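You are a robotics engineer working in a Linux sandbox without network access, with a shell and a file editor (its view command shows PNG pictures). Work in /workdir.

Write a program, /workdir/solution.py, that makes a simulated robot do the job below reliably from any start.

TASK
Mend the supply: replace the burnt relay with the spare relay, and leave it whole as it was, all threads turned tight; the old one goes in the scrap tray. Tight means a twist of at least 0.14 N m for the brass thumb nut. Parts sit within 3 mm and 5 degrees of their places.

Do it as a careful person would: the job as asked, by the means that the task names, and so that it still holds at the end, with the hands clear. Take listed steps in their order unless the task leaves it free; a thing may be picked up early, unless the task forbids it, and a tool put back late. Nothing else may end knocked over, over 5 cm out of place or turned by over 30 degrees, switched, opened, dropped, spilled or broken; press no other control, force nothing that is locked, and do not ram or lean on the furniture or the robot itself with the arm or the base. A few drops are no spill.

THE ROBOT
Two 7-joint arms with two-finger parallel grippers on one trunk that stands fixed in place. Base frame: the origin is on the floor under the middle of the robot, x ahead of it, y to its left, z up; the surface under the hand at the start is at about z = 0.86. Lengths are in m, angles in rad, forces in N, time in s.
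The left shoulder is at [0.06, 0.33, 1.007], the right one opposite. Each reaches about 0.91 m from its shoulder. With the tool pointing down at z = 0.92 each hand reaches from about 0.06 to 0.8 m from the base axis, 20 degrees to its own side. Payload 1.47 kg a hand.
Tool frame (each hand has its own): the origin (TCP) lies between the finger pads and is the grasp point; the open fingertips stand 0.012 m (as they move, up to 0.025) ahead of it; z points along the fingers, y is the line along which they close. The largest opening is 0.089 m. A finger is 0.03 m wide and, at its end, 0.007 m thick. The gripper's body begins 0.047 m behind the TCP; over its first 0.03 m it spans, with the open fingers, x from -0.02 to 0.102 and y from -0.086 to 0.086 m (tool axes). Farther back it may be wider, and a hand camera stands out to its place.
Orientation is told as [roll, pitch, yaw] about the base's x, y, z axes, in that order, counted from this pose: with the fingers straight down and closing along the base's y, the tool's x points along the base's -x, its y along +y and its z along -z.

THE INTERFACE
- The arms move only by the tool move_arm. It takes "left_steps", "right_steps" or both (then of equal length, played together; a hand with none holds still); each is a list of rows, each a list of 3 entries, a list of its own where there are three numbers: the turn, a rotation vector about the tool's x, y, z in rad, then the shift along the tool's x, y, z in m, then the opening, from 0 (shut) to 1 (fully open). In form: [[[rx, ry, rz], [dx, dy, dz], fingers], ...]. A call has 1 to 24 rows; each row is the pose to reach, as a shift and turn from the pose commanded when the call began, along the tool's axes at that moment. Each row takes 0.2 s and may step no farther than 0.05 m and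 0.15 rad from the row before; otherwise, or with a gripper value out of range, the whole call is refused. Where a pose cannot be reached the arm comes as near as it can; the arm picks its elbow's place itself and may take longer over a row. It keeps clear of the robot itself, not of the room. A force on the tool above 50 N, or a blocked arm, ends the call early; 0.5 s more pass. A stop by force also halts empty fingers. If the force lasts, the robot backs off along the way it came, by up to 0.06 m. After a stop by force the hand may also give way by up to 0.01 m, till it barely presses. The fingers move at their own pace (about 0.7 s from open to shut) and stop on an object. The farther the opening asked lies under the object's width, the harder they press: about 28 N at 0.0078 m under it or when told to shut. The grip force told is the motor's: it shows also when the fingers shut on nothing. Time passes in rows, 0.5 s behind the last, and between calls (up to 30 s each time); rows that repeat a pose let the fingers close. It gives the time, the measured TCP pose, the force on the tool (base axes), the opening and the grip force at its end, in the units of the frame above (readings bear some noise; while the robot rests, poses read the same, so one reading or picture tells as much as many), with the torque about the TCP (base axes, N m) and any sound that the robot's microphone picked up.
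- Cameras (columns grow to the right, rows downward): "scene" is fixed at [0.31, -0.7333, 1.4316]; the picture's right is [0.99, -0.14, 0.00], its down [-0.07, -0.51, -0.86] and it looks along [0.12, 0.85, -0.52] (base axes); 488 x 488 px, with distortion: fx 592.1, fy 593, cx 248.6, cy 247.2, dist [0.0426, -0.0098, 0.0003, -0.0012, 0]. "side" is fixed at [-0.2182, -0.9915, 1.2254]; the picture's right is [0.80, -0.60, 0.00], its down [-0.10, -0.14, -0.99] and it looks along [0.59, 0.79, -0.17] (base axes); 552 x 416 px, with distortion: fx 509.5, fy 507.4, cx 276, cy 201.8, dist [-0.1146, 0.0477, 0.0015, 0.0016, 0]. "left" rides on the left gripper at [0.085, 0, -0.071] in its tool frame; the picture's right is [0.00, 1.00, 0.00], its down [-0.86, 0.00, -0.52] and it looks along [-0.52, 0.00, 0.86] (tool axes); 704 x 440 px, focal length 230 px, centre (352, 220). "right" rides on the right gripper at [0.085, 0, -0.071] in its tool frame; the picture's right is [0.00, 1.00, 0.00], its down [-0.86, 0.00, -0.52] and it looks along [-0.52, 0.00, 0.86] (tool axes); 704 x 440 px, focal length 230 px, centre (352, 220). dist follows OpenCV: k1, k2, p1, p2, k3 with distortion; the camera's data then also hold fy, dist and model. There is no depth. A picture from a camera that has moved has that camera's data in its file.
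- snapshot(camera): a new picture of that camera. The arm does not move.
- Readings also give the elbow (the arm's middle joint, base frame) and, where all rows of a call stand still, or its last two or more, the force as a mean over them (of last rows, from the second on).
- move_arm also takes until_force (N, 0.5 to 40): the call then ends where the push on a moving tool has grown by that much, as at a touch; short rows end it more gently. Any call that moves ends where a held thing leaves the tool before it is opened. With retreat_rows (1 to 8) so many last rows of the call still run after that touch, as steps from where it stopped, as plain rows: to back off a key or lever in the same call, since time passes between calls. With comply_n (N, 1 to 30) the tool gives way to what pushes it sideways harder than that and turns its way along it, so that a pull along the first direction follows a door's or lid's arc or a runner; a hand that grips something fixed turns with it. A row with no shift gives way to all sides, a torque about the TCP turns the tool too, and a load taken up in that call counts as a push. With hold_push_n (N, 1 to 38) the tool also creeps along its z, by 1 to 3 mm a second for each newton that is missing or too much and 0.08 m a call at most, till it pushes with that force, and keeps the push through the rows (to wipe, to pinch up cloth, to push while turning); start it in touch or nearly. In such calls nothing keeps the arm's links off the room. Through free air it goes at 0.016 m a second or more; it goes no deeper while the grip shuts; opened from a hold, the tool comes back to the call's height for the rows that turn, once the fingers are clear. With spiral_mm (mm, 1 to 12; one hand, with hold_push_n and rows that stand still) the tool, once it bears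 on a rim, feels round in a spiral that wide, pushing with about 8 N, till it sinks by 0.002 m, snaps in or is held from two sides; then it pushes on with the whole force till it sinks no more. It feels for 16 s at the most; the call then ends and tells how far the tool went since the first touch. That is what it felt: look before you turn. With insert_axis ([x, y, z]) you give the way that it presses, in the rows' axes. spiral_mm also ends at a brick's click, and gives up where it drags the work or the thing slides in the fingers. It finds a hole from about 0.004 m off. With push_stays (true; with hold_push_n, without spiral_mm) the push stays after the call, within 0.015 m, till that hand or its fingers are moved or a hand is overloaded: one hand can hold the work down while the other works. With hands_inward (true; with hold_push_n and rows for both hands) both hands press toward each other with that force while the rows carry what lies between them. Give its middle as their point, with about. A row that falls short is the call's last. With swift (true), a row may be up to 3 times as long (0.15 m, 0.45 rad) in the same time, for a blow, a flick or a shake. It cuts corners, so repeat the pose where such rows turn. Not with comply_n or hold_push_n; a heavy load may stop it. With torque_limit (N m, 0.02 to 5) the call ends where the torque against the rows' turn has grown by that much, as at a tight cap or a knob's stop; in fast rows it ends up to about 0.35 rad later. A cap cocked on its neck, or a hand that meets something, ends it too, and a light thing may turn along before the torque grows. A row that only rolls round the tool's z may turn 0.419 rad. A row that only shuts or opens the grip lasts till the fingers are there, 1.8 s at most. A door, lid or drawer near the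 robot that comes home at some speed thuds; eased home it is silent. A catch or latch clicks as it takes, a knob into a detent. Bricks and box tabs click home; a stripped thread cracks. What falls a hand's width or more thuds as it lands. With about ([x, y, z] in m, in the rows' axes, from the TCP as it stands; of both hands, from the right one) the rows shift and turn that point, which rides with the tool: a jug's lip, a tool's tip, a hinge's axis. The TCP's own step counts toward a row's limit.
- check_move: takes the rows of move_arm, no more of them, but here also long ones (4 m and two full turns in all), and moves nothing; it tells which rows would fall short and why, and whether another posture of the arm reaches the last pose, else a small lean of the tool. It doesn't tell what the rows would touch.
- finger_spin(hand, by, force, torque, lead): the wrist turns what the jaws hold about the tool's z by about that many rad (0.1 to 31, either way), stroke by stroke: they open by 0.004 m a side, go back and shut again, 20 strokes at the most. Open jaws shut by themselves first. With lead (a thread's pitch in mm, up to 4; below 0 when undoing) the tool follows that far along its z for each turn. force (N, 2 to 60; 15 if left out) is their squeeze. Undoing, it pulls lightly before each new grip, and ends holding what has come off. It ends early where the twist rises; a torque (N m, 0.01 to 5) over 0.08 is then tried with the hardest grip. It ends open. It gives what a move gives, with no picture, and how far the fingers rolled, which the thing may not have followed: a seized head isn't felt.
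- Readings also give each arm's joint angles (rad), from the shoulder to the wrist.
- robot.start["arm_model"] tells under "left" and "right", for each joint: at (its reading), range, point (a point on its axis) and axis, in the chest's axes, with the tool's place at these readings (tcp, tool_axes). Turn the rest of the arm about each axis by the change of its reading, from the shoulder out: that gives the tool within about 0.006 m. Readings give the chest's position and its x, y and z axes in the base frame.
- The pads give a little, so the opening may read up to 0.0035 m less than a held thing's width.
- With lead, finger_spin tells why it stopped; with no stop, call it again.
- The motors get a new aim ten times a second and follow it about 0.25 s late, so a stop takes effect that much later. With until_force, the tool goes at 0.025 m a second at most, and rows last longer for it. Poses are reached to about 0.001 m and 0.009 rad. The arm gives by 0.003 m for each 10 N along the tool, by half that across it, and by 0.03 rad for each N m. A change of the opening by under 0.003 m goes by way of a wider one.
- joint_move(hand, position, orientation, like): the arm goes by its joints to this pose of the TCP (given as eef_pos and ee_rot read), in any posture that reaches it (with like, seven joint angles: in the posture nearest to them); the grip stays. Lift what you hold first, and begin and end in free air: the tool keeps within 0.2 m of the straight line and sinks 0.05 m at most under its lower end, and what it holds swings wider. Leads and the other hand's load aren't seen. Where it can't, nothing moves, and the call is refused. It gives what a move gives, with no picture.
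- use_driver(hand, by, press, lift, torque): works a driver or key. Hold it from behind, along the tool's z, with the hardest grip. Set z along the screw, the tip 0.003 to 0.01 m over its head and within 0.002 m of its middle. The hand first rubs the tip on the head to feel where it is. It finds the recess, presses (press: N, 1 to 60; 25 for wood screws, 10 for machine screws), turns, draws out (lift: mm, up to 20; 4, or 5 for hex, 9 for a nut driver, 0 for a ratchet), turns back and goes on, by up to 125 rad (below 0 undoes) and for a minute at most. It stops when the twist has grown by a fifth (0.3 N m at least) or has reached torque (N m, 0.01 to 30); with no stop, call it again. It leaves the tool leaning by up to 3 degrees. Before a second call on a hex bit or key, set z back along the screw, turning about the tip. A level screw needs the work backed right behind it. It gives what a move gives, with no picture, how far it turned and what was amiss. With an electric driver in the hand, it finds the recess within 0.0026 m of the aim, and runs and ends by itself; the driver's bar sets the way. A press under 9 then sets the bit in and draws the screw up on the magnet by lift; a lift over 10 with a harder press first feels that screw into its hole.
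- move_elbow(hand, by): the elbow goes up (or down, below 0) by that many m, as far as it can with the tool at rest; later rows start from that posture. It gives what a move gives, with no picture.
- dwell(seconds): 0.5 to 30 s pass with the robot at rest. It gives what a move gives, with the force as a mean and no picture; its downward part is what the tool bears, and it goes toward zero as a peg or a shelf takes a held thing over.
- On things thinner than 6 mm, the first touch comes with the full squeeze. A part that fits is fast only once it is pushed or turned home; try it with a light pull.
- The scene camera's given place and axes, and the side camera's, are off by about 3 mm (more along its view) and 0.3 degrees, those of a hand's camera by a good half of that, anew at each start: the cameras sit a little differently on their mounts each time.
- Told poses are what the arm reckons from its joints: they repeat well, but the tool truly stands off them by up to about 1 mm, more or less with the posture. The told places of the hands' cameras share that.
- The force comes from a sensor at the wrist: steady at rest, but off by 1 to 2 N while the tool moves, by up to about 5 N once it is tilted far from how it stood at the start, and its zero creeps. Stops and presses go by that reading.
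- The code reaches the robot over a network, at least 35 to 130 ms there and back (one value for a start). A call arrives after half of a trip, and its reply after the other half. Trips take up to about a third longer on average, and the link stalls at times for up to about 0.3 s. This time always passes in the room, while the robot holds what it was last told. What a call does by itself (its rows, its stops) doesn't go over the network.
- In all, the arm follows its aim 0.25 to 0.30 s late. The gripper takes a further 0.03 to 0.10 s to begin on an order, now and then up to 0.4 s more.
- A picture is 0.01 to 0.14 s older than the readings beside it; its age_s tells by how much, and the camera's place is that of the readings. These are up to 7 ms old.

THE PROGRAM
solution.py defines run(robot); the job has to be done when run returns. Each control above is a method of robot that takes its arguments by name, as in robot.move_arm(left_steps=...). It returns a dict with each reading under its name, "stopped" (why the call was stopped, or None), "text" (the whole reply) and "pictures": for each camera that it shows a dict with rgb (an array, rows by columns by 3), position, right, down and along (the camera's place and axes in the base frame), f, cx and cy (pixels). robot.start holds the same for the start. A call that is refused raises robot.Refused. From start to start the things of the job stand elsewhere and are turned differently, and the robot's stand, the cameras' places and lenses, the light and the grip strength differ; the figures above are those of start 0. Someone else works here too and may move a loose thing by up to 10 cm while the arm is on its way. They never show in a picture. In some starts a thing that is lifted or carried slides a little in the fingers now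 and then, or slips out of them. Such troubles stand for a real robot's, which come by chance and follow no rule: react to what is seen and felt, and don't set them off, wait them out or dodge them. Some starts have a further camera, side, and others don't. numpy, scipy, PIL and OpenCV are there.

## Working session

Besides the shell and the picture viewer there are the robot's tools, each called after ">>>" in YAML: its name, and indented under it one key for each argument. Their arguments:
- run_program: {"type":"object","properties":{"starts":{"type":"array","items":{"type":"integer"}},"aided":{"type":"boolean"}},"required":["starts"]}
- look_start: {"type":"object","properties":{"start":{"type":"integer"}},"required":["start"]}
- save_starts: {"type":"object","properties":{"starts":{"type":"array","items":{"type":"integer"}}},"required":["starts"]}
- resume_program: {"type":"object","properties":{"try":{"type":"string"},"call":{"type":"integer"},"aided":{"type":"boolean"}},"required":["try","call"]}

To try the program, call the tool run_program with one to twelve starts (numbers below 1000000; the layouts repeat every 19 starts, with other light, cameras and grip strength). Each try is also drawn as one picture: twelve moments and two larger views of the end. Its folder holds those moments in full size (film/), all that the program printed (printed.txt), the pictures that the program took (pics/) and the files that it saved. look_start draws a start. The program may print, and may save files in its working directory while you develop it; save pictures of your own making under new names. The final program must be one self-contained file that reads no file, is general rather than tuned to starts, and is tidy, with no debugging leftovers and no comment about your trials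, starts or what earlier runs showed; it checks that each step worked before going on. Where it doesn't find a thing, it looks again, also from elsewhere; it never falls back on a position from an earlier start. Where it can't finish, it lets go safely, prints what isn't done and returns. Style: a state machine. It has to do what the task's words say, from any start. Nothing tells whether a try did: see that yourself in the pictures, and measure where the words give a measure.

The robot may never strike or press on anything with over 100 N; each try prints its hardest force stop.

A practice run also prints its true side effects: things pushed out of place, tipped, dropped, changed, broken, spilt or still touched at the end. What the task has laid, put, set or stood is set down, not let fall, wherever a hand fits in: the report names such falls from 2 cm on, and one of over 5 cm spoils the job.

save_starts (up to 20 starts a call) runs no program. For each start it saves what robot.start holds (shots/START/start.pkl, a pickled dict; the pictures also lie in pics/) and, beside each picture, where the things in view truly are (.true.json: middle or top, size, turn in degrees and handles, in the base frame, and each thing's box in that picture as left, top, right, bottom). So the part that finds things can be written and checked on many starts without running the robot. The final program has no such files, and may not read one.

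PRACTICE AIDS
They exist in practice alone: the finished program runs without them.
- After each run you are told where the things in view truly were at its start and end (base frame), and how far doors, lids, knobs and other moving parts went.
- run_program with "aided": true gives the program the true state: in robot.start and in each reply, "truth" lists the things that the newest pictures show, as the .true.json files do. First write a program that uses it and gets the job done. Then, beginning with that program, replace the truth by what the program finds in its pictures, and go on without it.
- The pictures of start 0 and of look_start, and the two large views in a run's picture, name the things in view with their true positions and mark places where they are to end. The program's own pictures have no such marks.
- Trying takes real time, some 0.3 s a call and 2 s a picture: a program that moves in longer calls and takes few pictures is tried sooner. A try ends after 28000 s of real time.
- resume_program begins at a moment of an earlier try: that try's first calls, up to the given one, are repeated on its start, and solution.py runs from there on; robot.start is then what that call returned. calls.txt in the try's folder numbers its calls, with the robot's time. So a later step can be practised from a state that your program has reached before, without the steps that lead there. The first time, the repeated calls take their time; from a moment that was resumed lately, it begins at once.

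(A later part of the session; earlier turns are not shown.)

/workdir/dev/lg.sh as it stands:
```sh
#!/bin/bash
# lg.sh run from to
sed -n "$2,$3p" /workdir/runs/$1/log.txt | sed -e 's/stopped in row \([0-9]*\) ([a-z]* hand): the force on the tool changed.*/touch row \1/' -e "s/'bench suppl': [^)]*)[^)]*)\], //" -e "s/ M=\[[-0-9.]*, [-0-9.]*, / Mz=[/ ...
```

```bash
cd /workdir; cat src/g_bench.py
```

```text
# -------------------------------------------------------------- the workbench

ALL_ROUND = (-2.3, -0.8, 0.8, 2.3)      # the wrist's twists for looking from all sides


class Workbench:
    """What is where, and the looking and handling that all steps of the job share."""

    def __init__(self, robot):
        readings = dict(robot.start)
        self.arms = [Arm(robot, name, readings) for name in HANDS]
        self.active = self.arms[0]
        self.map = BenchMap()
        self.supply = None
        self.cover = Cover()
        self.nuts = [Nut(1), Nut(-1)]
        self.burnt = Relay("burnt relay", THE_BURNT, Status.FITTED)
        self.spare = Relay("spare relay", THE_SPARE, Status.LOOSE)
        self.tray = Part("scrap tray", THE_TRAY, open_box(TRAY, 0.005, TRAY_FLOOR), Status.LOOSE)
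        self.parts = [self.cover, *self.nuts, self.burnt, self.spare, self.tray]
        self.cover_place = None         # kept free for the cover

    @property
    def closed(self):
        return self.cover.status is Status.FITTED

    def place_supply(self, where):
        """Note where the supply stands, and with it all that is fitted to it."""
        if self.supply is not None and abs(wrap(yaw_of(where) - yaw_of(self.supply))) > math.pi / 2:
            where = where @ HALF_TURN
        self.supply = where
        for part in self.parts:
            if part.status is Status.FITTED:
                part.pose = self.seat_of(part)

    def seat_of(self, part):
        return levelled(self.supply @ part.seat, BENCH + part.seat[2, 3])

    def holder(self, part):
        return next((arm for arm in self.arms if arm.load is part), None)

    def others(self, part):
        """The other parts that lie about."""
        return [other for other in self.parts if other is not part
                and other.pose is not None and other.status not in (Status.HELD, Status.LOST)]

    def obstacles(self, part):
        """All else that stands about, each as a pose and its blocks."""
        things = [(other.pose, other.blocks) for other in self.others(part)]
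        return things + [(levelled(self.supply, BENCH), CASE_BLOCKS)]

    # Choosing a hand.

    def engage(self, arm):
        """Give the room over the bench to this arm, and make sure of its camera."""
        self.clear_for(arm)
        if arm.mount is None and self.supply is not None:
            self.calibrate(arm)
        return arm

    def clear_for(self, arm):
        for other in self.arms:
            if other is not arm:
                other.park()
        self.active = arm

    def nearest_arm(self, place):
        """The arm that best holds its hand over a point."""
        def shortfall(arm):
            tool = arm.with_twist((*place[:2], HOVER), 0.0)
            return min(arm.strain(tool), 50 + 100 * arm.stretch(tool)) + self.arms.index(arm)
        return min(self.arms, key=shortfall)

    def looking_arm(self, place):
        """The arm at work if it is laden or gets over a point, and else the one that does."""
        arm = self.active
        if arm.load or arm.strain(arm.with_twist((*place[:2], HOVER), 0.0)) < math.inf:
            return arm
        return self.nearest_arm(place)

    def calibrate(self, arm):
        shape, base = (COVER_SHAPE, self.cover.seat) if self.closed else (CASE_SHAPE, np.eye(4))
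        views = self.looks_round(arm, self.supply[:2, 3], (1.05, 1.01) * 2)
        for view in views:
            self.add_to_map(view)
        loose = [(part.pose, part.blocks) for part in self.others(None)
                 if part.status is Status.LOOSE]
        arm.mount = calibrate(shape, [view.among(loose) for view in views], self.supply @ base)
        if arm.mount is None:
            self.find_supply(views)
            raise Setback(f"the supply was not where the {arm.name} camera looked for it")

    # Looking.

    def scene(self):
        return View(self.arms[0].call("snapshot", camera="scene")["pictures"]["scene"])

    def looks_round(self, arm, place, heights, distance=0.0):
        """Pictures of a place from all sides, with the hand drawn back by a distance."""
        arm.set_fingers(0.035)
        views = []
        for twist, height in zip(sorted(ALL_ROUND, reverse=bool(arm.twist(arm.tool) > 0)), heights):
            post = arm.with_twist((*place[:2], height), twist) @ pose((distance, 0, 0))
            arm.travel(arm.within_reach(post))
            views.append(arm.look())
        return views

    def add_to_map(self, view):
        tray = self.tray.pose[1, 3] if self.tray.pose is not None else -1.0
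        self.map.add(view, self.supply, max(tray + 0.06, self.supply[1, 3] + 0.14))

    def lookouts(self, last):
        """Pictures from one place after another, beginning over the last known one."""
        posts = [(last[:2, 3], twist) for twist in (2.6, 1.3, 0, -1.3, -2.6) if last is not None]
        posts += [((0.50, y), twist) for y in (-0.3, -0.05, 0.2) for twist in (2.6, 0.5, -1.6)]
        for (x, y), twist in posts:
            place = (np.clip(x, 0.35, 0.66), np.clip(y, -0.5, 0.3))
            arm = self.looking_arm(place)
            self.clear_for(arm)
            arm.travel(arm.within_reach(arm.with_twist((*place, 1.1), twist)))
            yield arm.look()

    def search(self, name, kind, z, last, views):
        """Find a thing that stands upright in these pictures, or else in new ones."""
        views, more = list(views), self.lookouts(last)
        while True:
            places = kind.agreed(views[-5:], z)
            if places:
                return places[0] if last is None else min(places, key=lambda p: apart(p, last))
            views.append(next(more, None))
            if views[-1] is None:
                raise Setback(f"the {name} is nowhere to be seen")

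    def find_supply(self, views):
        kind, z = (THE_COVER, BENCH + CASE[2]) if self.closed else (THE_CASE, BENCH)
        self.place_supply(levelled(self.search("supply", kind, z, self.supply, views), BENCH))

    def find_standing(self, part, views):
        part.pose = self.search(part.name, part.kind, BENCH, part.pose, views)

    def locate(self, part):
        """Find a part wherever it has come to lie, in ever wider circles."""
        taken = [other.centre for other in self.others(part)
                 if other not in (self.tray, self.cover)]
        tried, views = list(taken), [self.scene()]
        for view in self.lookouts(part.pose):
            views.append(view)
            spots = part.finder.spots(views[-6:])
            for spot in sorted(spots, key=lambda point: math.dist(point, part.centre))[:3]:
                near = math.dist(spot[:2], part.centre[:2]) < 0.02 + 0.05 * len(views)
                borne = spot[2] < BENCH + 0.045 or gap_to(self.supply, CASE, spot) < part.size[0]
                if near and borne and all(math.dist(spot, other) > 0.015 for other in tried):
                    tried.append(spot)
                    where = self.examine(part, spot)
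                    if where is not None and all(
                            math.dist(part.lying(where).centre, other) > 0.01 for other in taken):
                        return where
        raise Setback(f"the {part.name} is nowhere to be seen")

    def examine(self, part, spot):
        """The pose of a part that lies about this point, any way up; None if it is not there."""
        arm = self.looking_arm(spot)
        with suppress(Setback):     # the part may hide what the camera is checked against
            self.engage(arm)
        views = [view.among(self.obstacles(part))
                 for view in self.looks_round(arm, spot, [HOVER + 0.02] * 4, 0.02)]
        fit = part.finder.lying_at(views, spot)
        if fit and part is self.cover:
            fit = by_slots(views, fit.pose)
        if fit is None:
            return None
        where = pins_down(views, fit.pose) if isinstance(part, Relay) else fit.pose
        return part.kind.shape.settled(where)

    def past_load(self, arm, view):
        """The picture without what the held part hides."""
        if not arm.load:
            return view
        low, high = block(arm.load.size + 0.004, z=-0.002)
        return view.without(carry(arm.held, corners(low, high)))

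    def look_at_supply(self, arm):
        """Measure the supply's place from where the hand is, and return the picture."""
        view = arm.look()
        kind, base = (THE_COVER, self.cover.seat) if self.closed else (THE_CASE, np.eye(4))
        fit = kind.near(self.past_load(arm, view), self.supply @ base, 0.014, 0.08, NEARLY_LEVEL)
        if not fit or fit.doubt > 0.0006:
            self.find_supply([self.scene(), view])
            raise Setback("the supply has moved")
        self.place_supply(fit.pose @ inverse(base))
        return view

    def look_at(self, part, arm):
        """Measure a part's place from where the hand is.  It is lost if it is not there."""
        if part.status is Status.FITTED:
            self.look_at_supply(arm)
            return
        view = self.past_load(arm, arm.look())
        fit = part.kind.near(view.among(self.obstacles(part)), part.pose, 0.015, 0.3)
        if fit:
            part.pose = fit.pose
        elif part is self.tray:
            self.find_standing(part, [self.scene(), view])
            raise Setback("the tray has moved")
        elif not part.just_found:
            part.status = Status.LOST
            raise Setback(f"the {part.name} is not where it was")

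    def look_at_load(self, arm):
        """Measure how the held part sits in the fingers."""
        fit = arm.load.kind.near(arm.look(), arm.held, 0.004, 0.0, ANY_WAY)
        if fit:
            arm.grasp = inverse(fit.pose) @ arm.tool

    # Planning.

    def clearance(self, part, tool, width):
        """How near the open hand comes to anything else; a gap under it counts sixfold."""
        points = carry(tool, hand_points(width + FINGER_ROOM))
        least = 6 * (points[:, 2].min() - BENCH)
        for where, blocks in self.obstacles(part):
            local = carry(inverse(where), points)[:, None]
            low, high = np.moveaxis(np.array(blocks), 1, 0)
            outside = np.maximum(low - local, local - high) * (1, 1, 6)
            gaps = np.linalg.norm(np.maximum(outside, 0), axis=2) + np.minimum(outside.max(2), 0)
            least = min(least, gaps.min())
        return least

    def awkwardness(self, part, arm, tool, grasp):
        """The cost of having the hand at this pose.  The camera is best on the robot's side."""
        cost = arm.strain(tool) + 0.3 * tool[0, 0] + 5 * tilt_of(tool)
        if cost < math.inf:
            gap = self.clearance(part, tool, part.width(grasp))
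            cost += 400 * max(0.0, 0.012 - gap) + 5000 * max(0.0, 0.002 - gap)
        return cost

    def onward(self, part, arm, grasp, goals):
        """The best of the goals for a part that is held so, and the cost of going there."""
        here = arm.twist(part.pose @ grasp if arm.load is not part else arm.tool)

        def cost(goal):
            tool = goal @ grasp
            if not (tilt_of(tool) < 0.6 if part is self.burnt else part.is_square(grasp)):
                return math.inf
            return arm.strain(tool) + 0.3 * tool[0, 0] + 0.15 * abs(arm.twist(tool) - here)
        best = min(goals, key=cost)
        return best, cost(best)

    def choose_grasp(self, part, goals):
        def cost(choice):
            arm, grasp = choice
            tool = part.pose @ grasp
            total = self.awkwardness(part, arm, tool, grasp)
            total += min(self.onward(part, arm, grasp, goals)[1], 5.0)
            total += 0.5 * (part.width(grasp) != part.width(DOWN)) + abs(grasp[2, 1])
            total += 3 * (part.quarters == 1 and grasp[2, 0] > 0.5)     # bad for turning it up
            total += 100 * abs((part.centre - tool[:3, 3]) @ tool[:3, 0])
            total += 20 * sum(np.allclose(tool, other, atol=0.1) for other in part.blocked)
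            total += 2 * (arm is not self.active) if part.just_found else self.arms.index(arm)
            return total
        best = min(((arm, grasp) for grasp in part.grasps() for arm in self.arms), key=cost)
        if cost(best) == math.inf:
            raise Setback(f"the {part.name} is out of reach")
        return best

    def can_turn(self, part, arm, where, margin=0.0):
        """Whether an arm can give a part that lies so a quarter turn toward upright."""
        trial = part.lying(where)
        grasp, turned = trial.tipping(arm.azimuth(pose(trial.centre)))
        start, end = where @ grasp, shifted(turned @ grasp, z=0.012)
        return (trial.bottom < BENCH + 0.002 and turned[2, 2] - where[2, 2] > 0.9
                and abs(arm.twist(start)) < 0.35 and arm.strain(start) < math.inf
                and arm.stretch(start) > LEAST_STRETCH + margin
                and arm.stretch(shifted(end, z=0.02)) < FULL_STRETCH - margin
                and all(self.clearance(part, tool, part.width(grasp)) > 0.004 + margin / 2
                        for tool in (start, end)))

    def leeway(self, part, place, room):
        """By how much a place is farther from all else than it should be."""
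        big = part is self.cover
        keep_off = [(other.pose, other.size, 0.045) for other in self.others(part)
                    if other.status is Status.LOOSE]
        keep_off.append((self.supply, (CASE[0], CASE[1] + 0.03), 0.02 if big else 0.045))
        if not big and self.closed and self.spare.status is not Status.FITTED:
            keep_off.append((self.cover_place, COVER, 0.05))
        points = carry(place, part.footprint)
        return min([self.map.grid.read(room, points).min() - (0.012 if big else 0.025)]
                   + [gap_to(where, size, points).min() - gap for where, size, gap in keep_off])

    def free_place(self, part, arm, grasp, next_arm):
        """The handiest bare place for a part that one arm holds so and that the next will take.

        A part that is tipped over is laid with its top toward an arm that can turn it up.
        """
        def remoteness(cell):
            return 4 * math.dist(cell, part.centre[:2]) + 20 * max(0.0, cell[0] - self.supply[0, 3])

        room, cells = self.map.room(), self.map.grid.points[::4, ::4].reshape(-1, 2)
        to_turn = part.quarters > 0 and part is not self.burnt
        spins = part.SIDES if part.quarters else 8
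        lies = [part.kind.shape.lie(part.quarters, 2 * math.pi * k / spins) for k in range(spins)]
        twist = arm.twist(part.pose @ grasp)
        best = (math.inf, None)
        for cell in sorted(cells[self.map.grid.read(room, cells) > 0.012], key=remoteness):
            if remoteness(cell) - 0.3 > best[0]:
                break
            for taker, lie in product(self.arms if to_turn else [next_arm], lies):
                place = level(*cell, BENCH, taker.azimuth(level(*cell, 0))) @ lie
                tool, leeway = place @ grasp, self.leeway(part, place, room)
                cost = (remoteness(cell) + 30 * max(0.0, 0.025 - leeway) + 1000 * max(0.0, -leeway)
                        + 0.15 * abs(arm.twist(tool) - twist) + (taker is not next_arm)
                        + taker.strain(taker.with_twist(tool[:3, 3], 0.0)))
                if leeway < -0.01 or cost - 0.3 > best[0]:
                    continue
                if to_turn and not self.can_turn(part, taker, place, 0.008):
                    cost += 100
                if cost - 0.3 < best[0]:
                    cost += self.awkwardness(part, arm, tool, grasp)
                    best = min(best, (cost, place), key=lambda entry: entry[0])
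        if best[1] is None:
            raise Setback(f"there is no free place for the {part.name}")
        return best[1]

    # Taking and putting.

    def descend(self, arm, target):
        above = drawn_up(target, arm.tool[2, 3] - target[2, 3])
        if apart(arm.tool, above) > 0.004:
            arm.move(above)
        if arm.move(target, 0.005, until_force=6.0)["stopped"]:
            raise Setback("something is in the hand's way")

    def over_case(self, arm, tool):
        """Hover with the hand turned as it is at this pose, where the camera sees all the case."""
        arm.travel(arm.within_reach(level(*self.supply[:2, 3], HOVER + 0.025, yaw_of(tool)) @ DOWN))

    def grip(self, part, goals):
        """Take up a part with the hand that is best for going on to one of the goals."""
        arm, grasp = self.choose_grasp(part, goals)
        self.engage(arm).set_fingers(part.width(grasp) + FINGER_ROOM)
        if part is self.burnt and part.status is Status.FITTED:
            self.over_case(arm, part.pose @ grasp)
        else:
            arm.hover(part.pose @ grasp)
        self.look_at(part, arm)
        if part.status is Status.LOOSE and (part.pose @ grasp)[2, 3] < HOVER - 0.07:
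            self.approach(arm, part, grasp, 0.05)
            self.look_at(part, arm)
        if arm.strain(part.pose @ grasp) == math.inf:
            raise Setback(f"the {part.name} has moved out of this hand's reach")
        self.pick_up(arm, part, grasp)
        return arm

    def approach(self, arm, part, grasp, height):
        """Come down to this height over a grasp."""
        try:
            self.descend(arm, drawn_up(part.pose @ grasp, height))
        except Setback:
            part.blocked.append(part.pose @ grasp)
            self.give_up_grasp(arm, part)
            raise

    def pick_up(self, arm, part, grasp):
        self.approach(arm, part, grasp, 0.005)
        arm.ease_to(part.pose @ grasp, 0.0007)
        arm.set_fingers(0.0)
        if not -0.004 < arm.width - part.width(grasp) < 0.002:
            arm.set_fingers(max(arm.width + 0.006, part.width(grasp) + FINGER_ROOM))
            self.give_up_grasp(arm, part)
            raise Setback(f"the fingers did not close on the {part.name}")
        pull = 20.0 if part is self.burnt and part.status is Status.FITTED else 9.0
        part.just_found, part.blocked = False, []
        arm.take(part, part.pose)
        if not arm.draw_out(0.018, pull):
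            self.let_go(arm, Status.LOST)
            raise Setback(f"the {part.name} holds fast")

    def give_up_grasp(self, arm, part):
        if part.status is Status.LOOSE:
            part.status = Status.LOST
        arm.withdraw()

    def fetch(self, part, goals):
        """Get a part into a hand, and return that with a goal that it reaches.

        If it reaches none, the part is put aside to be taken anew, and there is no hand.
        """
        arm = self.holder(part) or self.grip(part, goals)
        goal, cost = self.onward(part, arm, arm.grasp, goals)
        if cost < math.inf:
            return arm, goal
        self.put_aside(arm, self.nearest_arm(goals[0][:2, 3]))
        return None, None

    def put_aside(self, arm, next_arm):
        part = arm.load
        part.pose = arm.held
        self.set_down(arm, self.free_place(part, arm, arm.grasp, next_arm))
        if part.quarters:
            part.status = Status.LOST       # it may roll or topple
        else:
            self.look_at(part, arm)

    def start_afresh(self, arm, reason):
        """After a fit that failed, put the part aside to be examined and gripped anew."""
        part = arm.load
        self.put_aside(arm, arm)
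        part.status = Status.LOST
        raise Setback(reason)

    def set_down(self, arm, place):
        """Lower the held part until it stands on something, and only then let go."""
        part = arm.load
        arm.hover(place @ arm.grasp)
        if part is self.cover:
            self.look_at_load(arm)
        self.land(arm, place)

    def land(self, arm, place):
        part, tool = arm.load, place @ arm.grasp
        ground = part.kind.shape.bottom(place)
        fingers = carry(tool, hand_points(arm.width))[:, 2].min()
        tool = shifted(tool, z=max(0.0, ground - fingers))
        if apart(arm.tool, tool) > 0.004:
            arm.move(at_height(tool, arm.tool[2, 3]))
        touched = arm.move(shifted(tool, z=0.008), 0.005, until_force=5.0)["stopped"]
        if not (touched or arm.feel_down(0.02)) or arm.tool[2, 3] - tool[2, 3] > 0.015:
            self.map.strike(place)
            raise Setback(f"the {part.name} found no footing")
        self.let_go(arm, Status.LOOSE)
        part.pose = shifted(place, *(part.pose - place)[:2, 3])

    def let_go(self, arm, status):
        opening = arm.width + FINGER_ROOM
        arm.unload(status)
        arm.set_fingers(opening)
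        arm.withdraw()
```

```bash
cd /workdir; dev/lg.sh 036_start67 415 520 260; ls runs/036_start67 | head -50
```

```text
    near A_NUT from [0.3742 0.0993 0.9270 yaw -20.87 tilt 0.00] -> [0.3744 0.1000 0.9255 yaw -20.87 tilt 0.00] s=0.94 n=52 d=0.16
    height nut -1.51
A nut is on its seat and bears a twist of 0.21 N m.
=== START_NUT nut t=596.6 call 375
    grasp nut right [-0.0000 0.0000 0.0270 yaw -22.50 tilt 0.00] clear 16.3
  376 t=598.9 move_ r {n: 1, rz: 0.0, d: [0.0, 0.0, 0.0], o: np.float64(36.0)} p=[0.3751, 0.1001, 0.985] r=[-0.002, -0.002, 2.773] F=[0.1, 0.5, -0.1] Mz=[0.0] w=0.0365 g=0.1
  377 t=603.4 joint r {} p=[0.3088, 0.1638, 0.985] r=[-0.002, 0.004, -0.08] F=[0.4, 0.6, -0.1] Mz=[-0.01] w=0.0365 g=0.1
  379 t=604.4 SNAP#41 right truth {spare relay: [([0.489, 0.056, 0.894], 158.0, 0)], brass thumb: [([0.375, 0.1, 0.933], -112.0, 0), ([0.308, 0.164, 0.866], -119.0, 0)], burnt relay: [([0.4, 0.281, 0.885], -45.0, 0)], scrap tray: [([0.399, 0.28, 0.875], -90.0,
    near A_NUT from [0.3088 0.1640 0.8600 yaw 18.06 tilt 0.00] -> [0.3085 0.1637 0.8600 yaw 18.06 tilt 0.00] s=1.00 n=52 d=0.20
  380 t=607.2 move_ r {until_force: 6.0, n: 10, rz: -0.005, d: [0.3, -0.0, 48.0], o: np.float64(36.0)} p=[0.3083, 0.1643, 0.9366] r=[-0.002, 0.002, -0.073] F=[0.0, 0.3, 0.1] Mz=[0.0] w=0.0365 g=0.0
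  382 t=608.3 SNAP#42 right truth {spare relay: [([0.489, 0.056, 0.894], 158.0, 0)], brass thumb: [([0.375, 0.1, 0.933], -112.0, 0), ([0.293, 0.112, 0.866], -116.0, 0)], burnt relay: [([0.4, 0.281, 0.885], -45.0, 0)], scrap tray: [([0.399, 0.28, 0.875], -90.0,
    near A_NUT from [0.3085 0.1637 0.8600 yaw 18.06 tilt 0.00] -> NONE
START_NUT: the nut is not where it was.
=== RECOVER nut t=608.3 call 382
  383 t=608.3 SNAP#43 scene truth {spare relay: [([0.489, 0.056, 0.894], 158.0, 0)], brass thumb: [([0.375, 0.1, 0.933], -112.0, 0), ([0.293, 0.112, 0.866], -116.0, 0)], burnt relay: [([0.4, 0.281, 0.885], -45.0, 0)], scrap tray: [([0.399, 0.28, 0.875], -90.0,
  384 t=609.5 move_ r {n: 2, rz: 0.0, d: [0.1, 0.0, -48.1], o: np.float64(36.0)} p=[0.3083, 0.1634, 0.9855] r=[0.003, -0.002, -0.073] F=[0.1, 0.2, -0.1] Mz=[0.0] w=0.0365 g=0.1
  385 t=611.0 joint r {} p=[0.3497, 0.1638, 1.1002] r=[0.0, -0.004, 0.498] F=[-0.1, 0.2, -0.2] Mz=[-0.01] w=0.0365 g=0.0
  387 t=612.1 SNAP#44 right truth {spare relay: [([0.489, 0.056, 0.894], 158.0, 0)], brass thumb: [([0.375, 0.1, 0.933], -112.0, 0), ([0.293, 0.112, 0.866], -116.0, 0)], burnt relay: [([0.4, 0.281, 0.885], -45.0, 0)], scrap tray: [([0.399, 0.28, 0.875], -90.0,
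  388 t=614.6 joint r {} p=[0.3499, 0.1637, 1.0996] r=[-0.002, -0.002, -0.805] F=[0.0, 0.5, 0.0] Mz=[0.0] w=0.0365 g=0.0
  390 t=615.7 SNAP#45 right truth {spare relay: [([0.489, 0.056, 0.894], 158.0, 0)], brass thumb: [([0.375, 0.1, 0.933], -112.0, 0), ([0.293, 0.112, 0.866], -116.0, 0)], burnt relay: [([0.4, 0.281, 0.885], -45.0, 0)], scrap tray: [([0.399, 0.28, 0.875], -90.0,
  391 t=617.2 move_ r {n: 1, rz: 0.0, d: [0.0, 0.0, 0.0], o: 35.0} p=[0.3498, 0.1637, 1.0998] r=[-0.002, -0.002, -0.803] F=[0.3, 0.5, 0.0] Mz=[-0.01] w=0.035 g=0.1
  392 t=619.4 joint r {} p=[0.2748, 0.1066, 1.0052] r=[0.0, -0.003, 0.243] F=[0.0, 0.6, 0.3] Mz=[-0.01] w=0.035 g=0.0
  394 t=620.5 SNAP#46 right truth {spare relay: [([0.489, 0.056, 0.894], 158.0, 0)], brass thumb: [([0.375, 0.1, 0.933], -112.0, 0), ([0.293, 0.112, 0.866], -116.0, 0)], burnt relay: [([0.4, 0.281, 0.885], -45.0, 0)], scrap tray: [([0.399, 0.28, 0.875], -90.0,
  395 t=623.2 joint r {} p=[0.2875, 0.1317, 1.0054] r=[0.0, 0.0, -1.255] F=[0.2, 0.7, 0.0] Mz=[0.0] w=0.035 g=0.0
  397 t=624.3 SNAP#47 right truth {spare relay: [([0.489, 0.056, 0.894], 158.0, 0)], brass thumb: [([0.375, 0.1, 0.933], -112.0, 0), ([0.293, 0.112, 0.866], -116.0, 0)], burnt relay: [([0.4, 0.281, 0.885], -45.0, 0)], scrap tray: [([0.399, 0.28, 0.875], -90.0,
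  398 t=626.9 joint r {} p=[0.313, 0.1183, 1.0048] r=[-0.002, 0.0, -2.859] F=[-0.3, 0.7, 0.0] Mz=[-0.01] w=0.035 g=0.1
  400 t=628.0 SNAP#48 right truth {spare relay: [([0.489, 0.056, 0.894], 158.0, 0)], brass thumb: [([0.375, 0.1, 0.933], -112.0, 0), ([0.293, 0.112, 0.866], -116.0, 0)], burnt relay: [([0.4, 0.281, 0.885], -45.0, 0)], scrap tray: [([0.399, 0.28, 0.875], -90.0,
  401 t=630.4 joint r {} p=[0.3009, 0.0938, 1.0046] r=[-0.002, -0.002, 1.921] F=[0.3, 0.4, -0.2] Mz=[-0.01] w=0.035 g=0.0
  403 t=631.5 SNAP#49 right truth {spare relay: [([0.489, 0.056, 0.894], 158.0, 0)], brass thumb: [([0.375, 0.1, 0.933], -112.0, 0), ([0.293, 0.112, 0.866], -116.0, 0)], burnt relay: [([0.4, 0.281, 0.885], -45.0, 0)], scrap tray: [([0.399, 0.28, 0.875], -90.0,
    lying_at s=0.91 n=208
    examine nut [0.294 0.112 0.87 ] -> [0.2936 0.1118 0.8600 yaw -57.11 tilt 0.00]
    locate nut -> [0.2936 0.1118 0.8600 yaw -57.11 tilt 0.00] centre [0.2936 0.1118 0.8675] axis [-0.  0.  1.]
=== START_NUT nut t=631.5 call 403
    grasp nut right [-0.0000 0.0000 0.0270 yaw 67.50 tilt 0.00] clear 16.3
  404 t=639.7 move_ r {n: 1, rz: 0.0, d: [0.0, 0.0, 0.0], o: np.float64(36.0)} p=[0.3001, 0.0936, 1.005] r=[-0.002, -0.002, 1.923] F=[0.1, 0.2, 0.0] Mz=[0.0] w=0.0361 g=0.0
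  405 t=645.4 joint r {} p=[0.2938, 0.1113, 0.9848] r=[-0.002, 0.002, 0.184] F=[0.1, 0.5, 0.1] Mz=[0.0] w=0.0361 g=0.0
  407 t=646.5 SNAP#50 right truth {spare relay: [([0.489, 0.056, 0.894], 158.0, 0)], brass thumb: [([0.375, 0.1, 0.933], -112.0, 0), ([0.293, 0.112, 0.866], -116.0, 0)], burnt relay: [([0.4, 0.281, 0.885], -45.0, 0)], scrap tray: [([0.399, 0.28, 0.875], -90.0,
    near A_NUT from [0.2936 0.1118 0.8600 yaw -57.11 tilt 0.00] -> [0.2934 0.1118 0.8600 yaw -57.11 tilt 0.00] s=1.00 n=52 d=0.20
  408 t=649.2 move_ r {until_force: 6.0, n: 10, rz: 0.003, d: [0.1, 0.6, 47.8], o: np.float64(36.0)} p=[0.2924, 0.1121, 0.937] r=[0.0, 0.002, 0.184] F=[-0.4, 0.9, 0.1] Mz=[0.0] w=0.0361 g=0.0
  410 t=650.3 SNAP#51 right truth {spare relay: [([0.489, 0.056, 0.894], 158.0, 0)], brass thumb: [([0.375, 0.1, 0.933], -112.0, 0), ([0.293, 0.112, 0.866], -116.0, 0)], burnt relay: [([0.4, 0.281, 0.885], -45.0, 0)], scrap tray: [([0.399, 0.28, 0.875], -90.0,
    near A_NUT from [0.2934 0.1118 0.8600 yaw -57.11 tilt 0.00] -> [0.2932 0.1118 0.8600 yaw -57.11 tilt 0.00] s=1.00 n=52 d=0.17
  411 t=653.0 move_ r {until_force: 6.0, n: 10, rz: 0.001, d: [-0.3, -0.3, 45.3], o: np.float64(36.0)} p=[0.2933, 0.1118, 0.8914] r=[0.003, 0.0, 0.182] F=[0.1, 0.5, 0.2] Mz=[-0.01] w=0.0361 g=0.0
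  412 t=653.8 move_ r {n: 1, rz: 0.001, d: [0.1, 0.0, 0.4], o: np.float64(36.0)} p=[0.2935, 0.112, 0.8919] r=[-0.005, -0.002, 0.174] F=[0.1, 1.0, 0.5] Mz=[0.01] w=0.0361 g=0.0
  413 t=654.6 move_ r {n: 1, rz: -0.007, d: [0.3, -0.1, 2.9], o: np.float64(36.0)} p=[0.2935, 0.1119, 0.8881] r=[-0.003, -0.002, 0.185] F=[0.1, 0.5, 0.0] Mz=[-0.01] w=0.0361 g=0.1
  414 t=655.4 move_ r {n: 1, rz: 0.004, d: [0.3, -0.0, 1.1], o: np.float64(36.0)} p=[0.2929, 0.1123, 0.8874] r=[0.002, 0.005, 0.185] F=[0.2, 0.6, 0.2] Mz=[0.0] w=0.0361 g=0.1
  415 t=656.8 move_ r {n: 1, rz: 0.0, d: [0.0, 0.0, 0.0], o: 0.0} p=[0.2929, 0.1122, 0.8873] r=[0.001, 0.006, 0.176] F=[0.2, 0.6, 0.3] Mz=[-0.01] w=0.022 g=27.3
  416 t=659.4 move_ r {until_force: 9.0, n: 10, rz: -0.0, d: [0.1, 0.0, -18.0], o: 0.0} p=[0.2927, 0.112, 0.9057] r=[0.001, 0.006, 0.176] F=[0.2, 0.6, -0.2] Mz=[0.0] w=0.022 g=1.0
  417 t=660.6 move_ r {n: 3, rz: -0.0, d: [0.5, 0.1, -79.3], o: 0.0} p=[0.2923, 0.1113, 0.9844] r=[0.001, 0.006, 0.176] F=[0.2, 0.4, -0.4] Mz=[-0.01] w=0.022 g=28.0
  418 t=661.9 joint r {} p=[0.4134, 0.0749, 0.9845] r=[0.0, 0.002, -0.115] F=[-0.1, 0.4, 0.4] Mz=[-0.02] w=0.0 g=22.7
      > heard: thud, thud
  420 t=664.2 move_ r {n: 1, rz: 0.0, d: [0.0, 0.0, 0.0], o: 35.0} p=[0.4133, 0.0748, 0.9845] r=[0.0, -0.002, -0.113] F=[0.2, 0.6, 0.1] Mz=[-0.01] w=0.035 g=0.2
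START_NUT: the nut slipped out of the fingers.
=== RECOVER nut t=664.2 call 420
  421 t=664.2 SNAP#52 scene truth {spare relay: [([0.489, 0.056, 0.894], 158.0, 0)], brass thumb: [([0.375, 0.1, 0.933], -112.0, 0), ([0.097, 0.383, 0.011], 136.0, 90)], burnt relay: [([0.4, 0.281, 0.885], -45.0, 0)], scrap tray: [([0.399, 0.28, 0.875], -90.0,
  422 t=665.6 joint r {} p=[0.4138, 0.0752, 1.0995] r=[0.003, 0.002, 0.314] F=[0.3, 0.2, -0.4] Mz=[-0.01] w=0.035 g=0.2
  424 t=666.7 SNAP#53 right truth {spare relay: [([0.489, 0.056, 0.894], 158.0, 0)], brass thumb: [([0.375, 0.1, 0.933], -112.0, 0), ([0.49, 0.003, 0.011], -44.0, 90)], burnt relay: [([0.4, 0.281, 0.885], -45.0, 0)], scrap tray: [([0.399, 0.28, 0.875], -90.0, 
  425 t=669.1 joint r {} p=[0.4133, 0.0751, 1.1002] r=[0.001, 0.0, -0.992] F=[0.2, 0.2, 0.1] Mz=[-0.01] w=0.035 g=0.1
  427 t=670.2 SNAP#54 right truth {spare relay: [([0.489, 0.056, 0.894], 158.0, 0)], brass thumb: [([0.375, 0.1, 0.933], -112.0, 0), ([0.718, -0.213, 0.011], 137.0, 90)], burnt relay: [([0.4, 0.281, 0.885], -45.0, 0)], scrap tray: [([0.399, 0.28, 0.875], -90.0
  428 t=672.6 joint r {} p=[0.414, 0.0744, 1.0999] r=[0.0, 0.0, -2.29] F=[0.1, 0.6, 0.1] Mz=[0.0] w=0.035 g=0.1
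  430 t=673.7 SNAP#55 right truth {spare relay: [([0.489, 0.056, 0.894], 158.0, 0)], brass thumb: [([0.375, 0.1, 0.933], -112.0, 0), ([0.719, -0.214, 0.011], 137.0, 90)], burnt relay: [([0.4, 0.281, 0.885], -45.0, 0)], scrap tray: [([0.399, 0.28, 0.875], -90.0
  431 t=676.2 joint r {} p=[0.4136, 0.0747, 1.1002] r=[0.002, 0.0, 2.697] F=[0.0, 0.5, 0.0] Mz=[-0.01] w=0.035 g=0.1
  433 t=677.2 SNAP#56 right truth {spare relay: [([0.489, 0.056, 0.894], 158.0, 0)], brass thumb: [([0.375, 0.1, 0.933], -112.0, 0), ([0.719, -0.214, 0.011], 137.0, 90)], burnt relay: [([0.4, 0.281, 0.885], -45.0, 0)], scrap tray: [([0.399, 0.28, 0.875], -90.0
  434 t=679.7 joint r {} p=[0.4134, 0.0748, 1.1004] r=[0.0, 0.0, 1.394] F=[-0.2, 0.6, 0.0] Mz=[0.0] w=0.035 g=0.1
  436 t=680.8 SNAP#57 right truth {spare relay: [([0.489, 0.056, 0.894], 158.0, 0)], brass thumb: [([0.375, 0.1, 0.933], -112.0, 0), ([0.719, -0.214, 0.011], 137.0, 90)], burnt relay: [([0.4, 0.281, 0.885], -45.0, 0)], scrap tray: [([0.399, 0.28, 0.875], -90.0
  437 t=684.0 joint r {} p=[0.4422, -0.0505, 1.0998] r=[-0.003, 0.004, 2.907] F=[0.1, 0.5, 0.2] Mz=[-0.01] w=0.035 g=0.0
  438 t=686.8 joint r {} p=[0.4712, -0.176, 1.1] r=[0.0, 0.002, -1.913] F=[0.1, 0.5, -0.1] Mz=[-0.01] w=0.035 g=0.2
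  439 t=689.5 joint r {} p=[0.5004, -0.3, 1.0998] r=[-0.002, 0.004, -0.475] F=[-0.1, 0.6, 0.1] Mz=[-0.01] w=0.035 g=0.0
  441 t=690.6 SNAP#58 right truth {spare relay: [([0.489, 0.056, 0.894], 158.0, 0)], brass thumb: [([0.375, 0.1, 0.933], -112.0, 0), ([0.719, -0.214, 0.011], 137.0, 90)], burnt relay: [([0.4, 0.281, 0.885], -45.0, 0)], scrap tray: [([0.399, 0.28, 0.875], -90.0
  442 t=693.9 joint r {} p=[0.5004, -0.2999, 1.0999] r=[0.001, -0.004, -2.574] F=[0.1, 0.5, 0.2] Mz=[-0.01] w=0.035 g=0.1
  444 t=695.0 SNAP#59 right truth {spare relay: [([0.489, 0.056, 0.894], 158.0, 0)], brass thumb: [([0.375, 0.1, 0.933], -112.0, 0), ([0.719, -0.214, 0.011], 137.0, 90)], burnt relay: [([0.4, 0.281, 0.885], -45.0, 0)], scrap tray: [([0.399, 0.28, 0.875], -90.0
  445 t=698.4 joint r {} p=[0.5005, -0.3001, 1.0998] r=[0.002, -0.004, 1.606] F=[0.1, 0.5, 0.0] Mz=[-0.01] w=0.035 g=0.1
  447 t=699.5 SNAP#60 right truth {spare relay: [([0.489, 0.056, 0.894], 158.0, 0)], brass thumb: [([0.375, 0.1, 0.933], -112.0, 0), ([0.719, -0.214, 0.011], 137.0, 90)], burnt relay: [([0.4, 0.281, 0.885], -45.0, 0)], scrap tray: [([0.399, 0.28, 0.875], -90.0
  448 t=702.9 joint r {} p=[0.5002, -0.1744, 1.0995] r=[0.002, -0.002, -2.306] F=[0.3, 0.5, 0.2] Mz=[0.0] w=0.035 g=0.0
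  449 t=705.9 joint r {} p=[0.4999, -0.0497, 1.0997] r=[0.0, 0.0, 0.026] F=[0.3, 0.5, 0.0] Mz=[-0.01] w=0.035 g=0.0
  451 t=707.0 SNAP#61 right truth {spare relay: [([0.489, 0.056, 0.894], 158.0, 0)], brass thumb: [([0.375, 0.1, 0.933], -112.0, 0), ([0.719, -0.214, 0.011], 137.0, 90)], burnt relay: [([0.4, 0.281, 0.885], -45.0, 0)], scrap tray: [([0.399, 0.28, 0.875], -90.0
  452 t=710.4 joint r {} p=[0.5001, -0.0498, 1.1001] r=[-0.002, 0.0, -2.079] F=[0.1, 0.4, 0.2] Mz=[0.0] w=0.035 g=0.1
  454 t=711.5 SNAP#62 right truth {spare relay: [([0.489, 0.056, 0.894], 158.0, 0)], brass thumb: [([0.375, 0.1, 0.933], -112.0, 0), ([0.719, -0.214, 0.011], 137.0, 90)], burnt relay: [([0.4, 0.281, 0.885], -45.0, 0)], scrap tray: [([0.399, 0.28, 0.875], -90.0
  455 t=714.9 joint r {} p=[0.4994, -0.0505, 1.0996] r=[-0.002, -0.002, 2.108] F=[0.0, 0.5, 0.0] Mz=[-0.01] w=0.035 g=0.0
  457 t=716.0 SNAP#63 right truth {spare relay: [([0.489, 0.056, 0.894], 158.0, 0)], brass thumb: [([0.375, 0.1, 0.933], -112.0, 0), ([0.719, -0.214, 0.011], 137.0, 90)], burnt relay: [([0.4, 0.281, 0.885], -45.0, 0)], scrap tray: [([0.399, 0.28, 0.875], -90.0
  458 t=717.6 joint r {} p=[0.4662, -0.1473, 1.1566] r=[-0.003, 0.002, 1.702] F=[-0.1, 0.5, 0.0] Mz=[-0.02] w=0.035 g=0.0
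  459 t=718.8 joint r {} p=[0.4327, -0.2439, 1.2141] r=[0.0, -0.001, 1.241] F=[0.1, 0.8, 0.4] Mz=[-0.02] w=0.035 g=0.0
  460 t=720.0 joint r {} p=[0.4005, -0.3407, 1.2704] r=[0.0, -0.002, 0.711] F=[0.2, 0.6, 0.1] Mz=[-0.01] w=0.035 g=0.0
  461 t=721.1 joint l {} p=[0.4494, 0.2701, 1.1851] r=[-0.004, -0.002, -0.794] F=[-0.3, -0.3, 0.3] Mz=[0.0] w=0.035 g=0.0
  462 t=722.2 joint l {} p=[0.5001, 0.1999, 1.1] r=[-0.002, 0.003, -0.828] F=[-0.3, -0.3, 0.2] Mz=[0.0] w=0.035 g=0.0
  464 t=723.2 SNAP#64 left truth {spare relay: [([0.489, 0.056, 0.894], 158.0, 0)], brass thumb: [([0.375, 0.1, 0.933], -112.0, 0), ([0.719, -0.214, 0.011], 137.0, 90)], burnt relay: [([0.4, 0.281, 0.885], -45.0, 0)], scrap tray: [([0.399, 0.28, 0.875], -90.0,
  465 t=726.6 joint l {} p=[0.5002, 0.2002, 1.1005] r=[0.0, 0.002, -2.931] F=[-0.6, 0.1, 0.1] Mz=[0.0] w=0.035 g=0.0
  467 t=727.7 SNAP#65 left truth {spare relay: [([0.489, 0.056, 0.894], 158.0, 0)], brass thumb: [([0.375, 0.1, 0.933], -112.0, 0), ([0.719, -0.214, 0.011], 137.0, 90)], burnt relay: [([0.4, 0.281, 0.885], -45.0, 0)], scrap tray: [([0.399, 0.28, 0.875], -90.0,
  468 t=731.1 joint l {} p=[0.5, 0.2, 1.1] r=[-0.002, 0.002, 1.255] F=[-0.3, 0.0, 0.3] Mz=[0.0] w=0.035 g=0.2
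  470 t=732.2 SNAP#66 left truth {spare relay: [([0.489, 0.056, 0.894], 158.0, 0)], brass thumb: [([0.375, 0.1, 0.933], -112.0, 0), ([0.719, -0.214, 0.011], 137.0, 90)], burnt relay: [([0.4, 0.281, 0.885], -45.0, 0)], scrap tray: [([0.399, 0.28, 0.875], -90.0,
RECOVER: the nut is nowhere to be seen.
=== RECOVER nut t=732.2 call 470
  471 t=732.2 SNAP#67 scene truth {spare relay: [([0.489, 0.056, 0.894], 158.0, 0)], brass thumb: [([0.375, 0.1, 0.933], -112.0, 0), ([0.719, -0.214, 0.011], 137.0, 90)], burnt relay: [([0.4, 0.281, 0.885], -45.0, 0)], scrap tray: [([0.399, 0.28, 0.875], -90.0
  472 t=735.8 joint l {} p=[0.4564, 0.1374, 1.0998] r=[0.0, 0.002, -3.089] F=[0.1, -0.2, 0.5] Mz=[0.01] w=0.035 g=0.0
  473 t=739.0 joint l {} p=[0.4133, 0.0754, 1.1002] r=[0.003, 0.003, -1.163] F=[0.0, -0.2, 0.3] Mz=[-0.01] w=0.035 g=0.1
  475 t=740.1 SNAP#68 left truth {spare relay: [([0.489, 0.056, 0.894], 158.0, 0)], brass thumb: [([0.375, 0.1, 0.933], -112.0, 0), ([0.719, -0.214, 0.011], 137.0, 90)], burnt relay: [([0.4, 0.281, 0.885], -45.0, 0)], scrap tray: [([0.399, 0.28, 0.875], -90.0,
  476 t=742.5 joint l {} p=[0.4134, 0.0756, 1.1] r=[0.001, -0.002, -2.464] F=[-0.6, 0.3, 0.5] Mz=[0.0] w=0.035 g=0.1
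  478 t=743.6 SNAP#69 left truth {spare relay: [([0.489, 0.056, 0.894], 158.0, 0)], brass thumb: [([0.375, 0.1, 0.933], -112.0, 0), ([0.719, -0.214, 0.011], 137.0, 90)], burnt relay: [([0.4, 0.281, 0.885], -45.0, 0)], scrap tray: [([0.399, 0.28, 0.875], -90.0,
  479 t=746.0 joint l {} p=[0.4135, 0.0753, 1.0998] r=[0.0, 0.001, 2.511] F=[-0.6, 0.4, 0.4] Mz=[0.01] w=0.035 g=0.1
  481 t=747.1 SNAP#70 left truth {spare relay: [([0.489, 0.056, 0.894], 158.0, 0)], brass thumb: [([0.375, 0.1, 0.933], -112.0, 0), ([0.719, -0.214, 0.011], 137.0, 90)], burnt relay: [([0.4, 0.281, 0.885], -45.0, 0)], scrap tray: [([0.399, 0.28, 0.875], -90.0,
  482 t=749.7 joint l {} p=[0.4129, 0.0744, 1.0999] r=[-0.002, 0.0, 1.215] F=[-0.1, 0.3, 0.8] Mz=[0.0] w=0.035 g=0.0
  484 t=750.8 SNAP#71 left truth {spare relay: [([0.489, 0.056, 0.894], 158.0, 0)], brass thumb: [([0.375, 0.1, 0.933], -112.0, 0), ([0.719, -0.214, 0.011], 137.0, 90)], burnt relay: [([0.4, 0.281, 0.885], -45.0, 0)], scrap tray: [([0.399, 0.28, 0.875], -90.0,
  485 t=753.3 joint l {} p=[0.4133, 0.0755, 1.0999] r=[0.0, -0.002, -0.084] F=[-0.3, 0.2, 0.2] Mz=[0.01] w=0.035 g=0.0
  487 t=754.4 SNAP#72 left truth {spare relay: [([0.489, 0.056, 0.894], 158.0, 0)], brass thumb: [([0.375, 0.1, 0.933], -112.0, 0), ([0.719, -0.214, 0.011], 137.0, 90)], burnt relay: [([0.4, 0.281, 0.885], -45.0, 0)], scrap tray: [([0.399, 0.28, 0.875], -90.0,
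  488 t=757.3 joint l {} p=[0.4083, 0.1635, 1.1568] r=[-0.002, 0.004, 1.761] F=[-0.2, 0.1, 0.0] Mz=[0.01] w=0.035 g=0.1
  489 t=760.0 joint l {} p=[0.4042, 0.2522, 1.2135] r=[0.002, 0.004, -2.63] F=[-0.6, 0.2, 0.3] Mz=[0.01] w=0.035 g=0.0
  490 t=762.6 joint l {} p=[0.3999, 0.3399, 1.2701] r=[0.002, -0.004, -0.714] F=[-0.6, 0.2, 0.6] Mz=[-0.01] w=0.035 g=0.1
calls.txt
film
film.png
log.txt
map.png
pics
printed.txt
solution.py
state_0.txt
state_134.txt
state_143.txt
state_156.txt
state_167.txt
state_171.txt
state_18.txt
state_201.txt
state_212.txt
state_249.txt
state_283.txt
state_317.txt
state_375.txt
state_382.txt
state_403.txt
state_420.txt
state_470.txt
state_59.txt
state_65.txt
state_86.txt
views.jsonl
```

```bash
cd /workdir; cat dev/wrap.py | head -150; cat build.sh
```

```text
# ===== development wrapper (not part of the final program) =====
import sys as _sys, json as _json, traceback as _tb, time as _time, pickle as _pickle
_LOG = None
def _log(*a):
    print(*a, file=_LOG, flush=True)
def _sh(T): return f"[{T[0,3]:.4f} {T[1,3]:.4f} {T[2,3]:.4f} yaw {math.degrees(yaw_of(T)):.2f} tilt {math.degrees(tilt_of(T)):.2f}]"
class _Proxy:
    def __init__(s, robot):
        s.r = robot; s.start = robot.start; s.Refused = robot.Refused; s.truth = {}; s.n = 0; s.pics = 0; s.clock = 0; s.job = None; s.part = None; s.after = None
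        s.note(robot.start)
    def note(s, r):
        seen = {}
        for t in r.get('truth') or []:
            seen.setdefault(t['name'], []).append(t)
        for name, ts in seen.items():
            if name in ('scrap', 'supply leaflet', 'black tool tray'): continue
            now = [(t['centre'], t['yaw'], t['tilt']) for t in ts]
            s.truth[name] = now
    def __getattr__(s, name):
        f = getattr(s.r, name)
        def call(**k):
            try: r = f(**k)
            except s.Refused as e:
                _log('   REFUSED', name, e); raise
            s.n += 1; s.clock = r.get('clock', s.clock); s.note(r)
            h = k.get('hand') or ('left' if 'left_steps' in k or k.get('camera') == 'left' else 'right')
            opt = {a: b for a, b in k.items() if a not in ('left_steps', 'right_steps', 'hand', 'like', 'position', 'orientation')}
            if name == 'move_arm':
                last = k[h + '_steps'][-1]; opt['n'] = len(k[h + '_steps']); opt['rz'] = round(last[0][2], 3); opt['d'] = [round(1000 * x, 1) for x in last[1]]; opt['o'] = round(last[2] * 88.8, 1)
            if name == 'snapshot':
                s.pics += 1
                _log(f"  {s.n} t={s.clock} SNAP#{s.pics} {k['camera']} truth", {a[:11]: b for a, b in s.truth.items() if any(t['name'] == a for t in r.get('truth') or [])})
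            elif name != 'dwell':
                _log(f"  {s.n} t={r['clock']} {name[:5]} {h[0]} {opt} p={r[h+'_eef_pos']} r={r[h+'_ee_rot']} F={r[h+'_ft_force']} M={r[h+'_moment']} w={r[h+'_gripper_width']} g={r[h+'_gripper_force']}" + (f" el={r['left_elbow'][1]}" if h == 'left' else ''))
            for ln in ([] if name == 'snapshot' else r['text'].split('\n')):
                if ln.strip() and not any(ln.startswith(x) for x in ('clock', 'left_', 'right_', 'chest', 'left joints', 'right joints', 'stops so far')): _log('      >', ln[:260])
            if s.clock > 1900: _log('STOPPED BY DEV LIMIT'); raise _Stop
            return s.after(name, k, r) if s.after else r
        return call
def _trace(cls, name, fmt):
    f = getattr(cls, name)
    def g(*a, **k):
        r = f(*a, **k); _log('    ' + fmt(r, *a, **k)); return r
    setattr(cls, name, g)
_KN = {id(v): k for k, v in list(globals().items()) if isinstance(v, Kind)}
_run = run
_RESUME = None
class _Pk(_pickle.Pickler):
    def persistent_id(s, o):
        if isinstance(o, Kind): return 'g:' + _KN[id(o)]
        if isinstance(o, _Proxy): return 'robot'
        if isinstance(o, View): return 'none'
        if isinstance(o, type) and globals().get(o.__name__) is o and o.__module__ == Job.__module__: return 'g:' + o.__name__
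        if isinstance(o, Status): return 's:' + o.name
def _load(blob, proxy):
    import io, base64, zlib
    class U(_pickle.Unpickler):
        def persistent_load(s, i): return proxy if i == 'robot' else None if i == 'none' else Status[i[2:]] if i[0] == 's' else globals()[i[2:]]
    return U(io.BytesIO(zlib.decompress(base64.b64decode(blob)))).load()
def _dump(job, proxy):
    import io, base64, zlib
    f = io.BytesIO(); d = dict(job.__dict__)
    for a in job.arms:
        for k in ('pictures', 'arm_model', 'truth'): a.readings.pop(k, None)
    _Pk(f).dump((d, None, proxy.n, proxy.truth))
    open(f'state_{proxy.n}.txt', 'wb').write(base64.b64encode(zlib.compress(f.getvalue())))
class _Stop(BaseException): pass
_HOOKS = []
def run(robot):
    global _LOG, print
    _LOG = open('log.txt', 'w'); proxy = _Proxy(robot); meta = open('views.jsonl', 'w')
    _print = print
    def print(*a, file=None, **k):
        _print(*a, file=_LOG, flush=True)
        if file is None: _print(f"t={proxy.clock}", *a)
    _near = Kind.near; depth = [0]
    def near(self, view, where, *a, **k):
        fit = _near(self, view, where, *a, **k)
        if not depth[0]: _log('    near', _KN[id(self)], 'from', _sh(where), '->', f"{_sh(fit.pose)} s={fit.support:.2f} n={fit.seen:.0f} d={1000*fit.doubt:.2f}" if fit else 'NONE')
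        return fit
    Kind.near = near
    _any = Kind.anywhere
    def anywhere(self, view, *a):
        depth[0] += 1
        try: return _any(self, view, *a)
        finally: depth[0] -= 1
    Kind.anywhere = anywhere
    _look = Arm.look
    def look(self):
        v = _look(self)
        meta.write(_json.dumps(dict(pic=proxy.pics, call=proxy.n, hand=self.name, width=self.width, tool=self.tool.tolist(), mount=None if self.mount is None else self.mount.tolist(), load=self.load and self.load.name, grasp=None if self.grasp is None else self.grasp.tolist(), truth=proxy.truth, state=proxy.state, part=proxy.part and proxy.part.name, supply=None if proxy.job.supply is None else proxy.job.supply.tolist())) + '\n'); meta.flush()
        return v
    Arm.look = look
    _trace(Workbench, 'search', lambda r, s, name, *a, **k: f"search {name} -> {_sh(r)}")
    _trace(Workbench, 'locate', lambda r, s, part, *a, **k: f"locate {part.name} -> {_sh(r)} centre {np.round(carry(r, part.kind.shape.centre), 4)} axis {np.round(r[:3, 2], 2)}")
    _trace(Workbench, 'examine', lambda r, s, part, spot: f"examine {part.name} {np.round(spot, 3)} -> " + ('NONE' if r is None else _sh(r)))
    _trace(Kind, 'lying_at', lambda r, s, *a: 'lying_at ' + ('NONE' if r is None else f's={r.support:.2f} n={r.seen:.0f}'))
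    _trace(Workbench, 'free_place', lambda r, s, part, *a: f"free_place {part.name} -> {_sh(r)}")
    _trace(Workbench, 'choose_grasp', lambda r, s, part, *a: f"grasp {part.name} {r[0].name} {_sh(r[1])} clear {1000 * s.clearance(part, part.pose @ r[1], part.width(r[1])):.1f}")
    _trace(Workbench, 'look_at_load', lambda r, s, arm, *a: f"load in tool {_sh(inverse(arm.grasp))}")
    _trace(Workbench, 'calibrate', lambda r, s, arm: f"mount {arm.name} {np.round(arm.mount[:3,3]*1000,2)} {np.round(turn_of(arm.mount)*1000,1)}")
    for hook in _HOOKS: hook(proxy)
    for st in State:
        if hasattr(Job, st.name.lower()):
            def mk(f, st):
                def g(self, part):
                    proxy.state = st.name; proxy.job = self; proxy.part = part; _log(f"=== {st.name} {part and part.name} t={proxy.clock} call {proxy.n}"); _dump(self, proxy); return f(self, part)
                return g
            setattr(Job, st.name.lower(), mk(getattr(Job, st.name.lower()), st))
    if hasattr(Job, 'height_over_seat'): _trace(Job, 'height_over_seat', lambda r, s, part, *a: f"height {part.name} {1000 * r:.2f}")
    try:
        if _RESUME:
            d, name, proxy.n, proxy.truth = _load(_RESUME, proxy); job = Job.__new__(Job); job.__dict__.update(d); proxy.clock = robot.start.get('clock', 0)
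            job.run()
        else: _run(proxy)
    except _Stop: pass
    except Exception:
        _log(_tb.format_exc()); _print(_tb.format_exc()[-150:])
    _log('END', proxy.clock, proxy.truth)
    if proxy.job is not None: cv2.imwrite('map.png', (np.clip(proxy.job.map.votes, 0, 5) * 50).astype(np.uint8)[::-1, ::-1])
#!/bin/bash
# [HOOK=dev/x.py] build.sh [final | TRY CALL]
cd /workdir
if [ "$1" = final ]; then cat src/*.py > solution.py; else cat src/*.py dev/wrap.py $HOOK > solution.py
  if [ -n "$2" ]; then echo "_RESUME = '$(cat runs/$1/state_$2.txt)'" >> solution.py; fi
fi
python3 -c "import ast;ast.parse(open('solution.py').read())" && python3 -c "import solution" && wc -l solution.py
```

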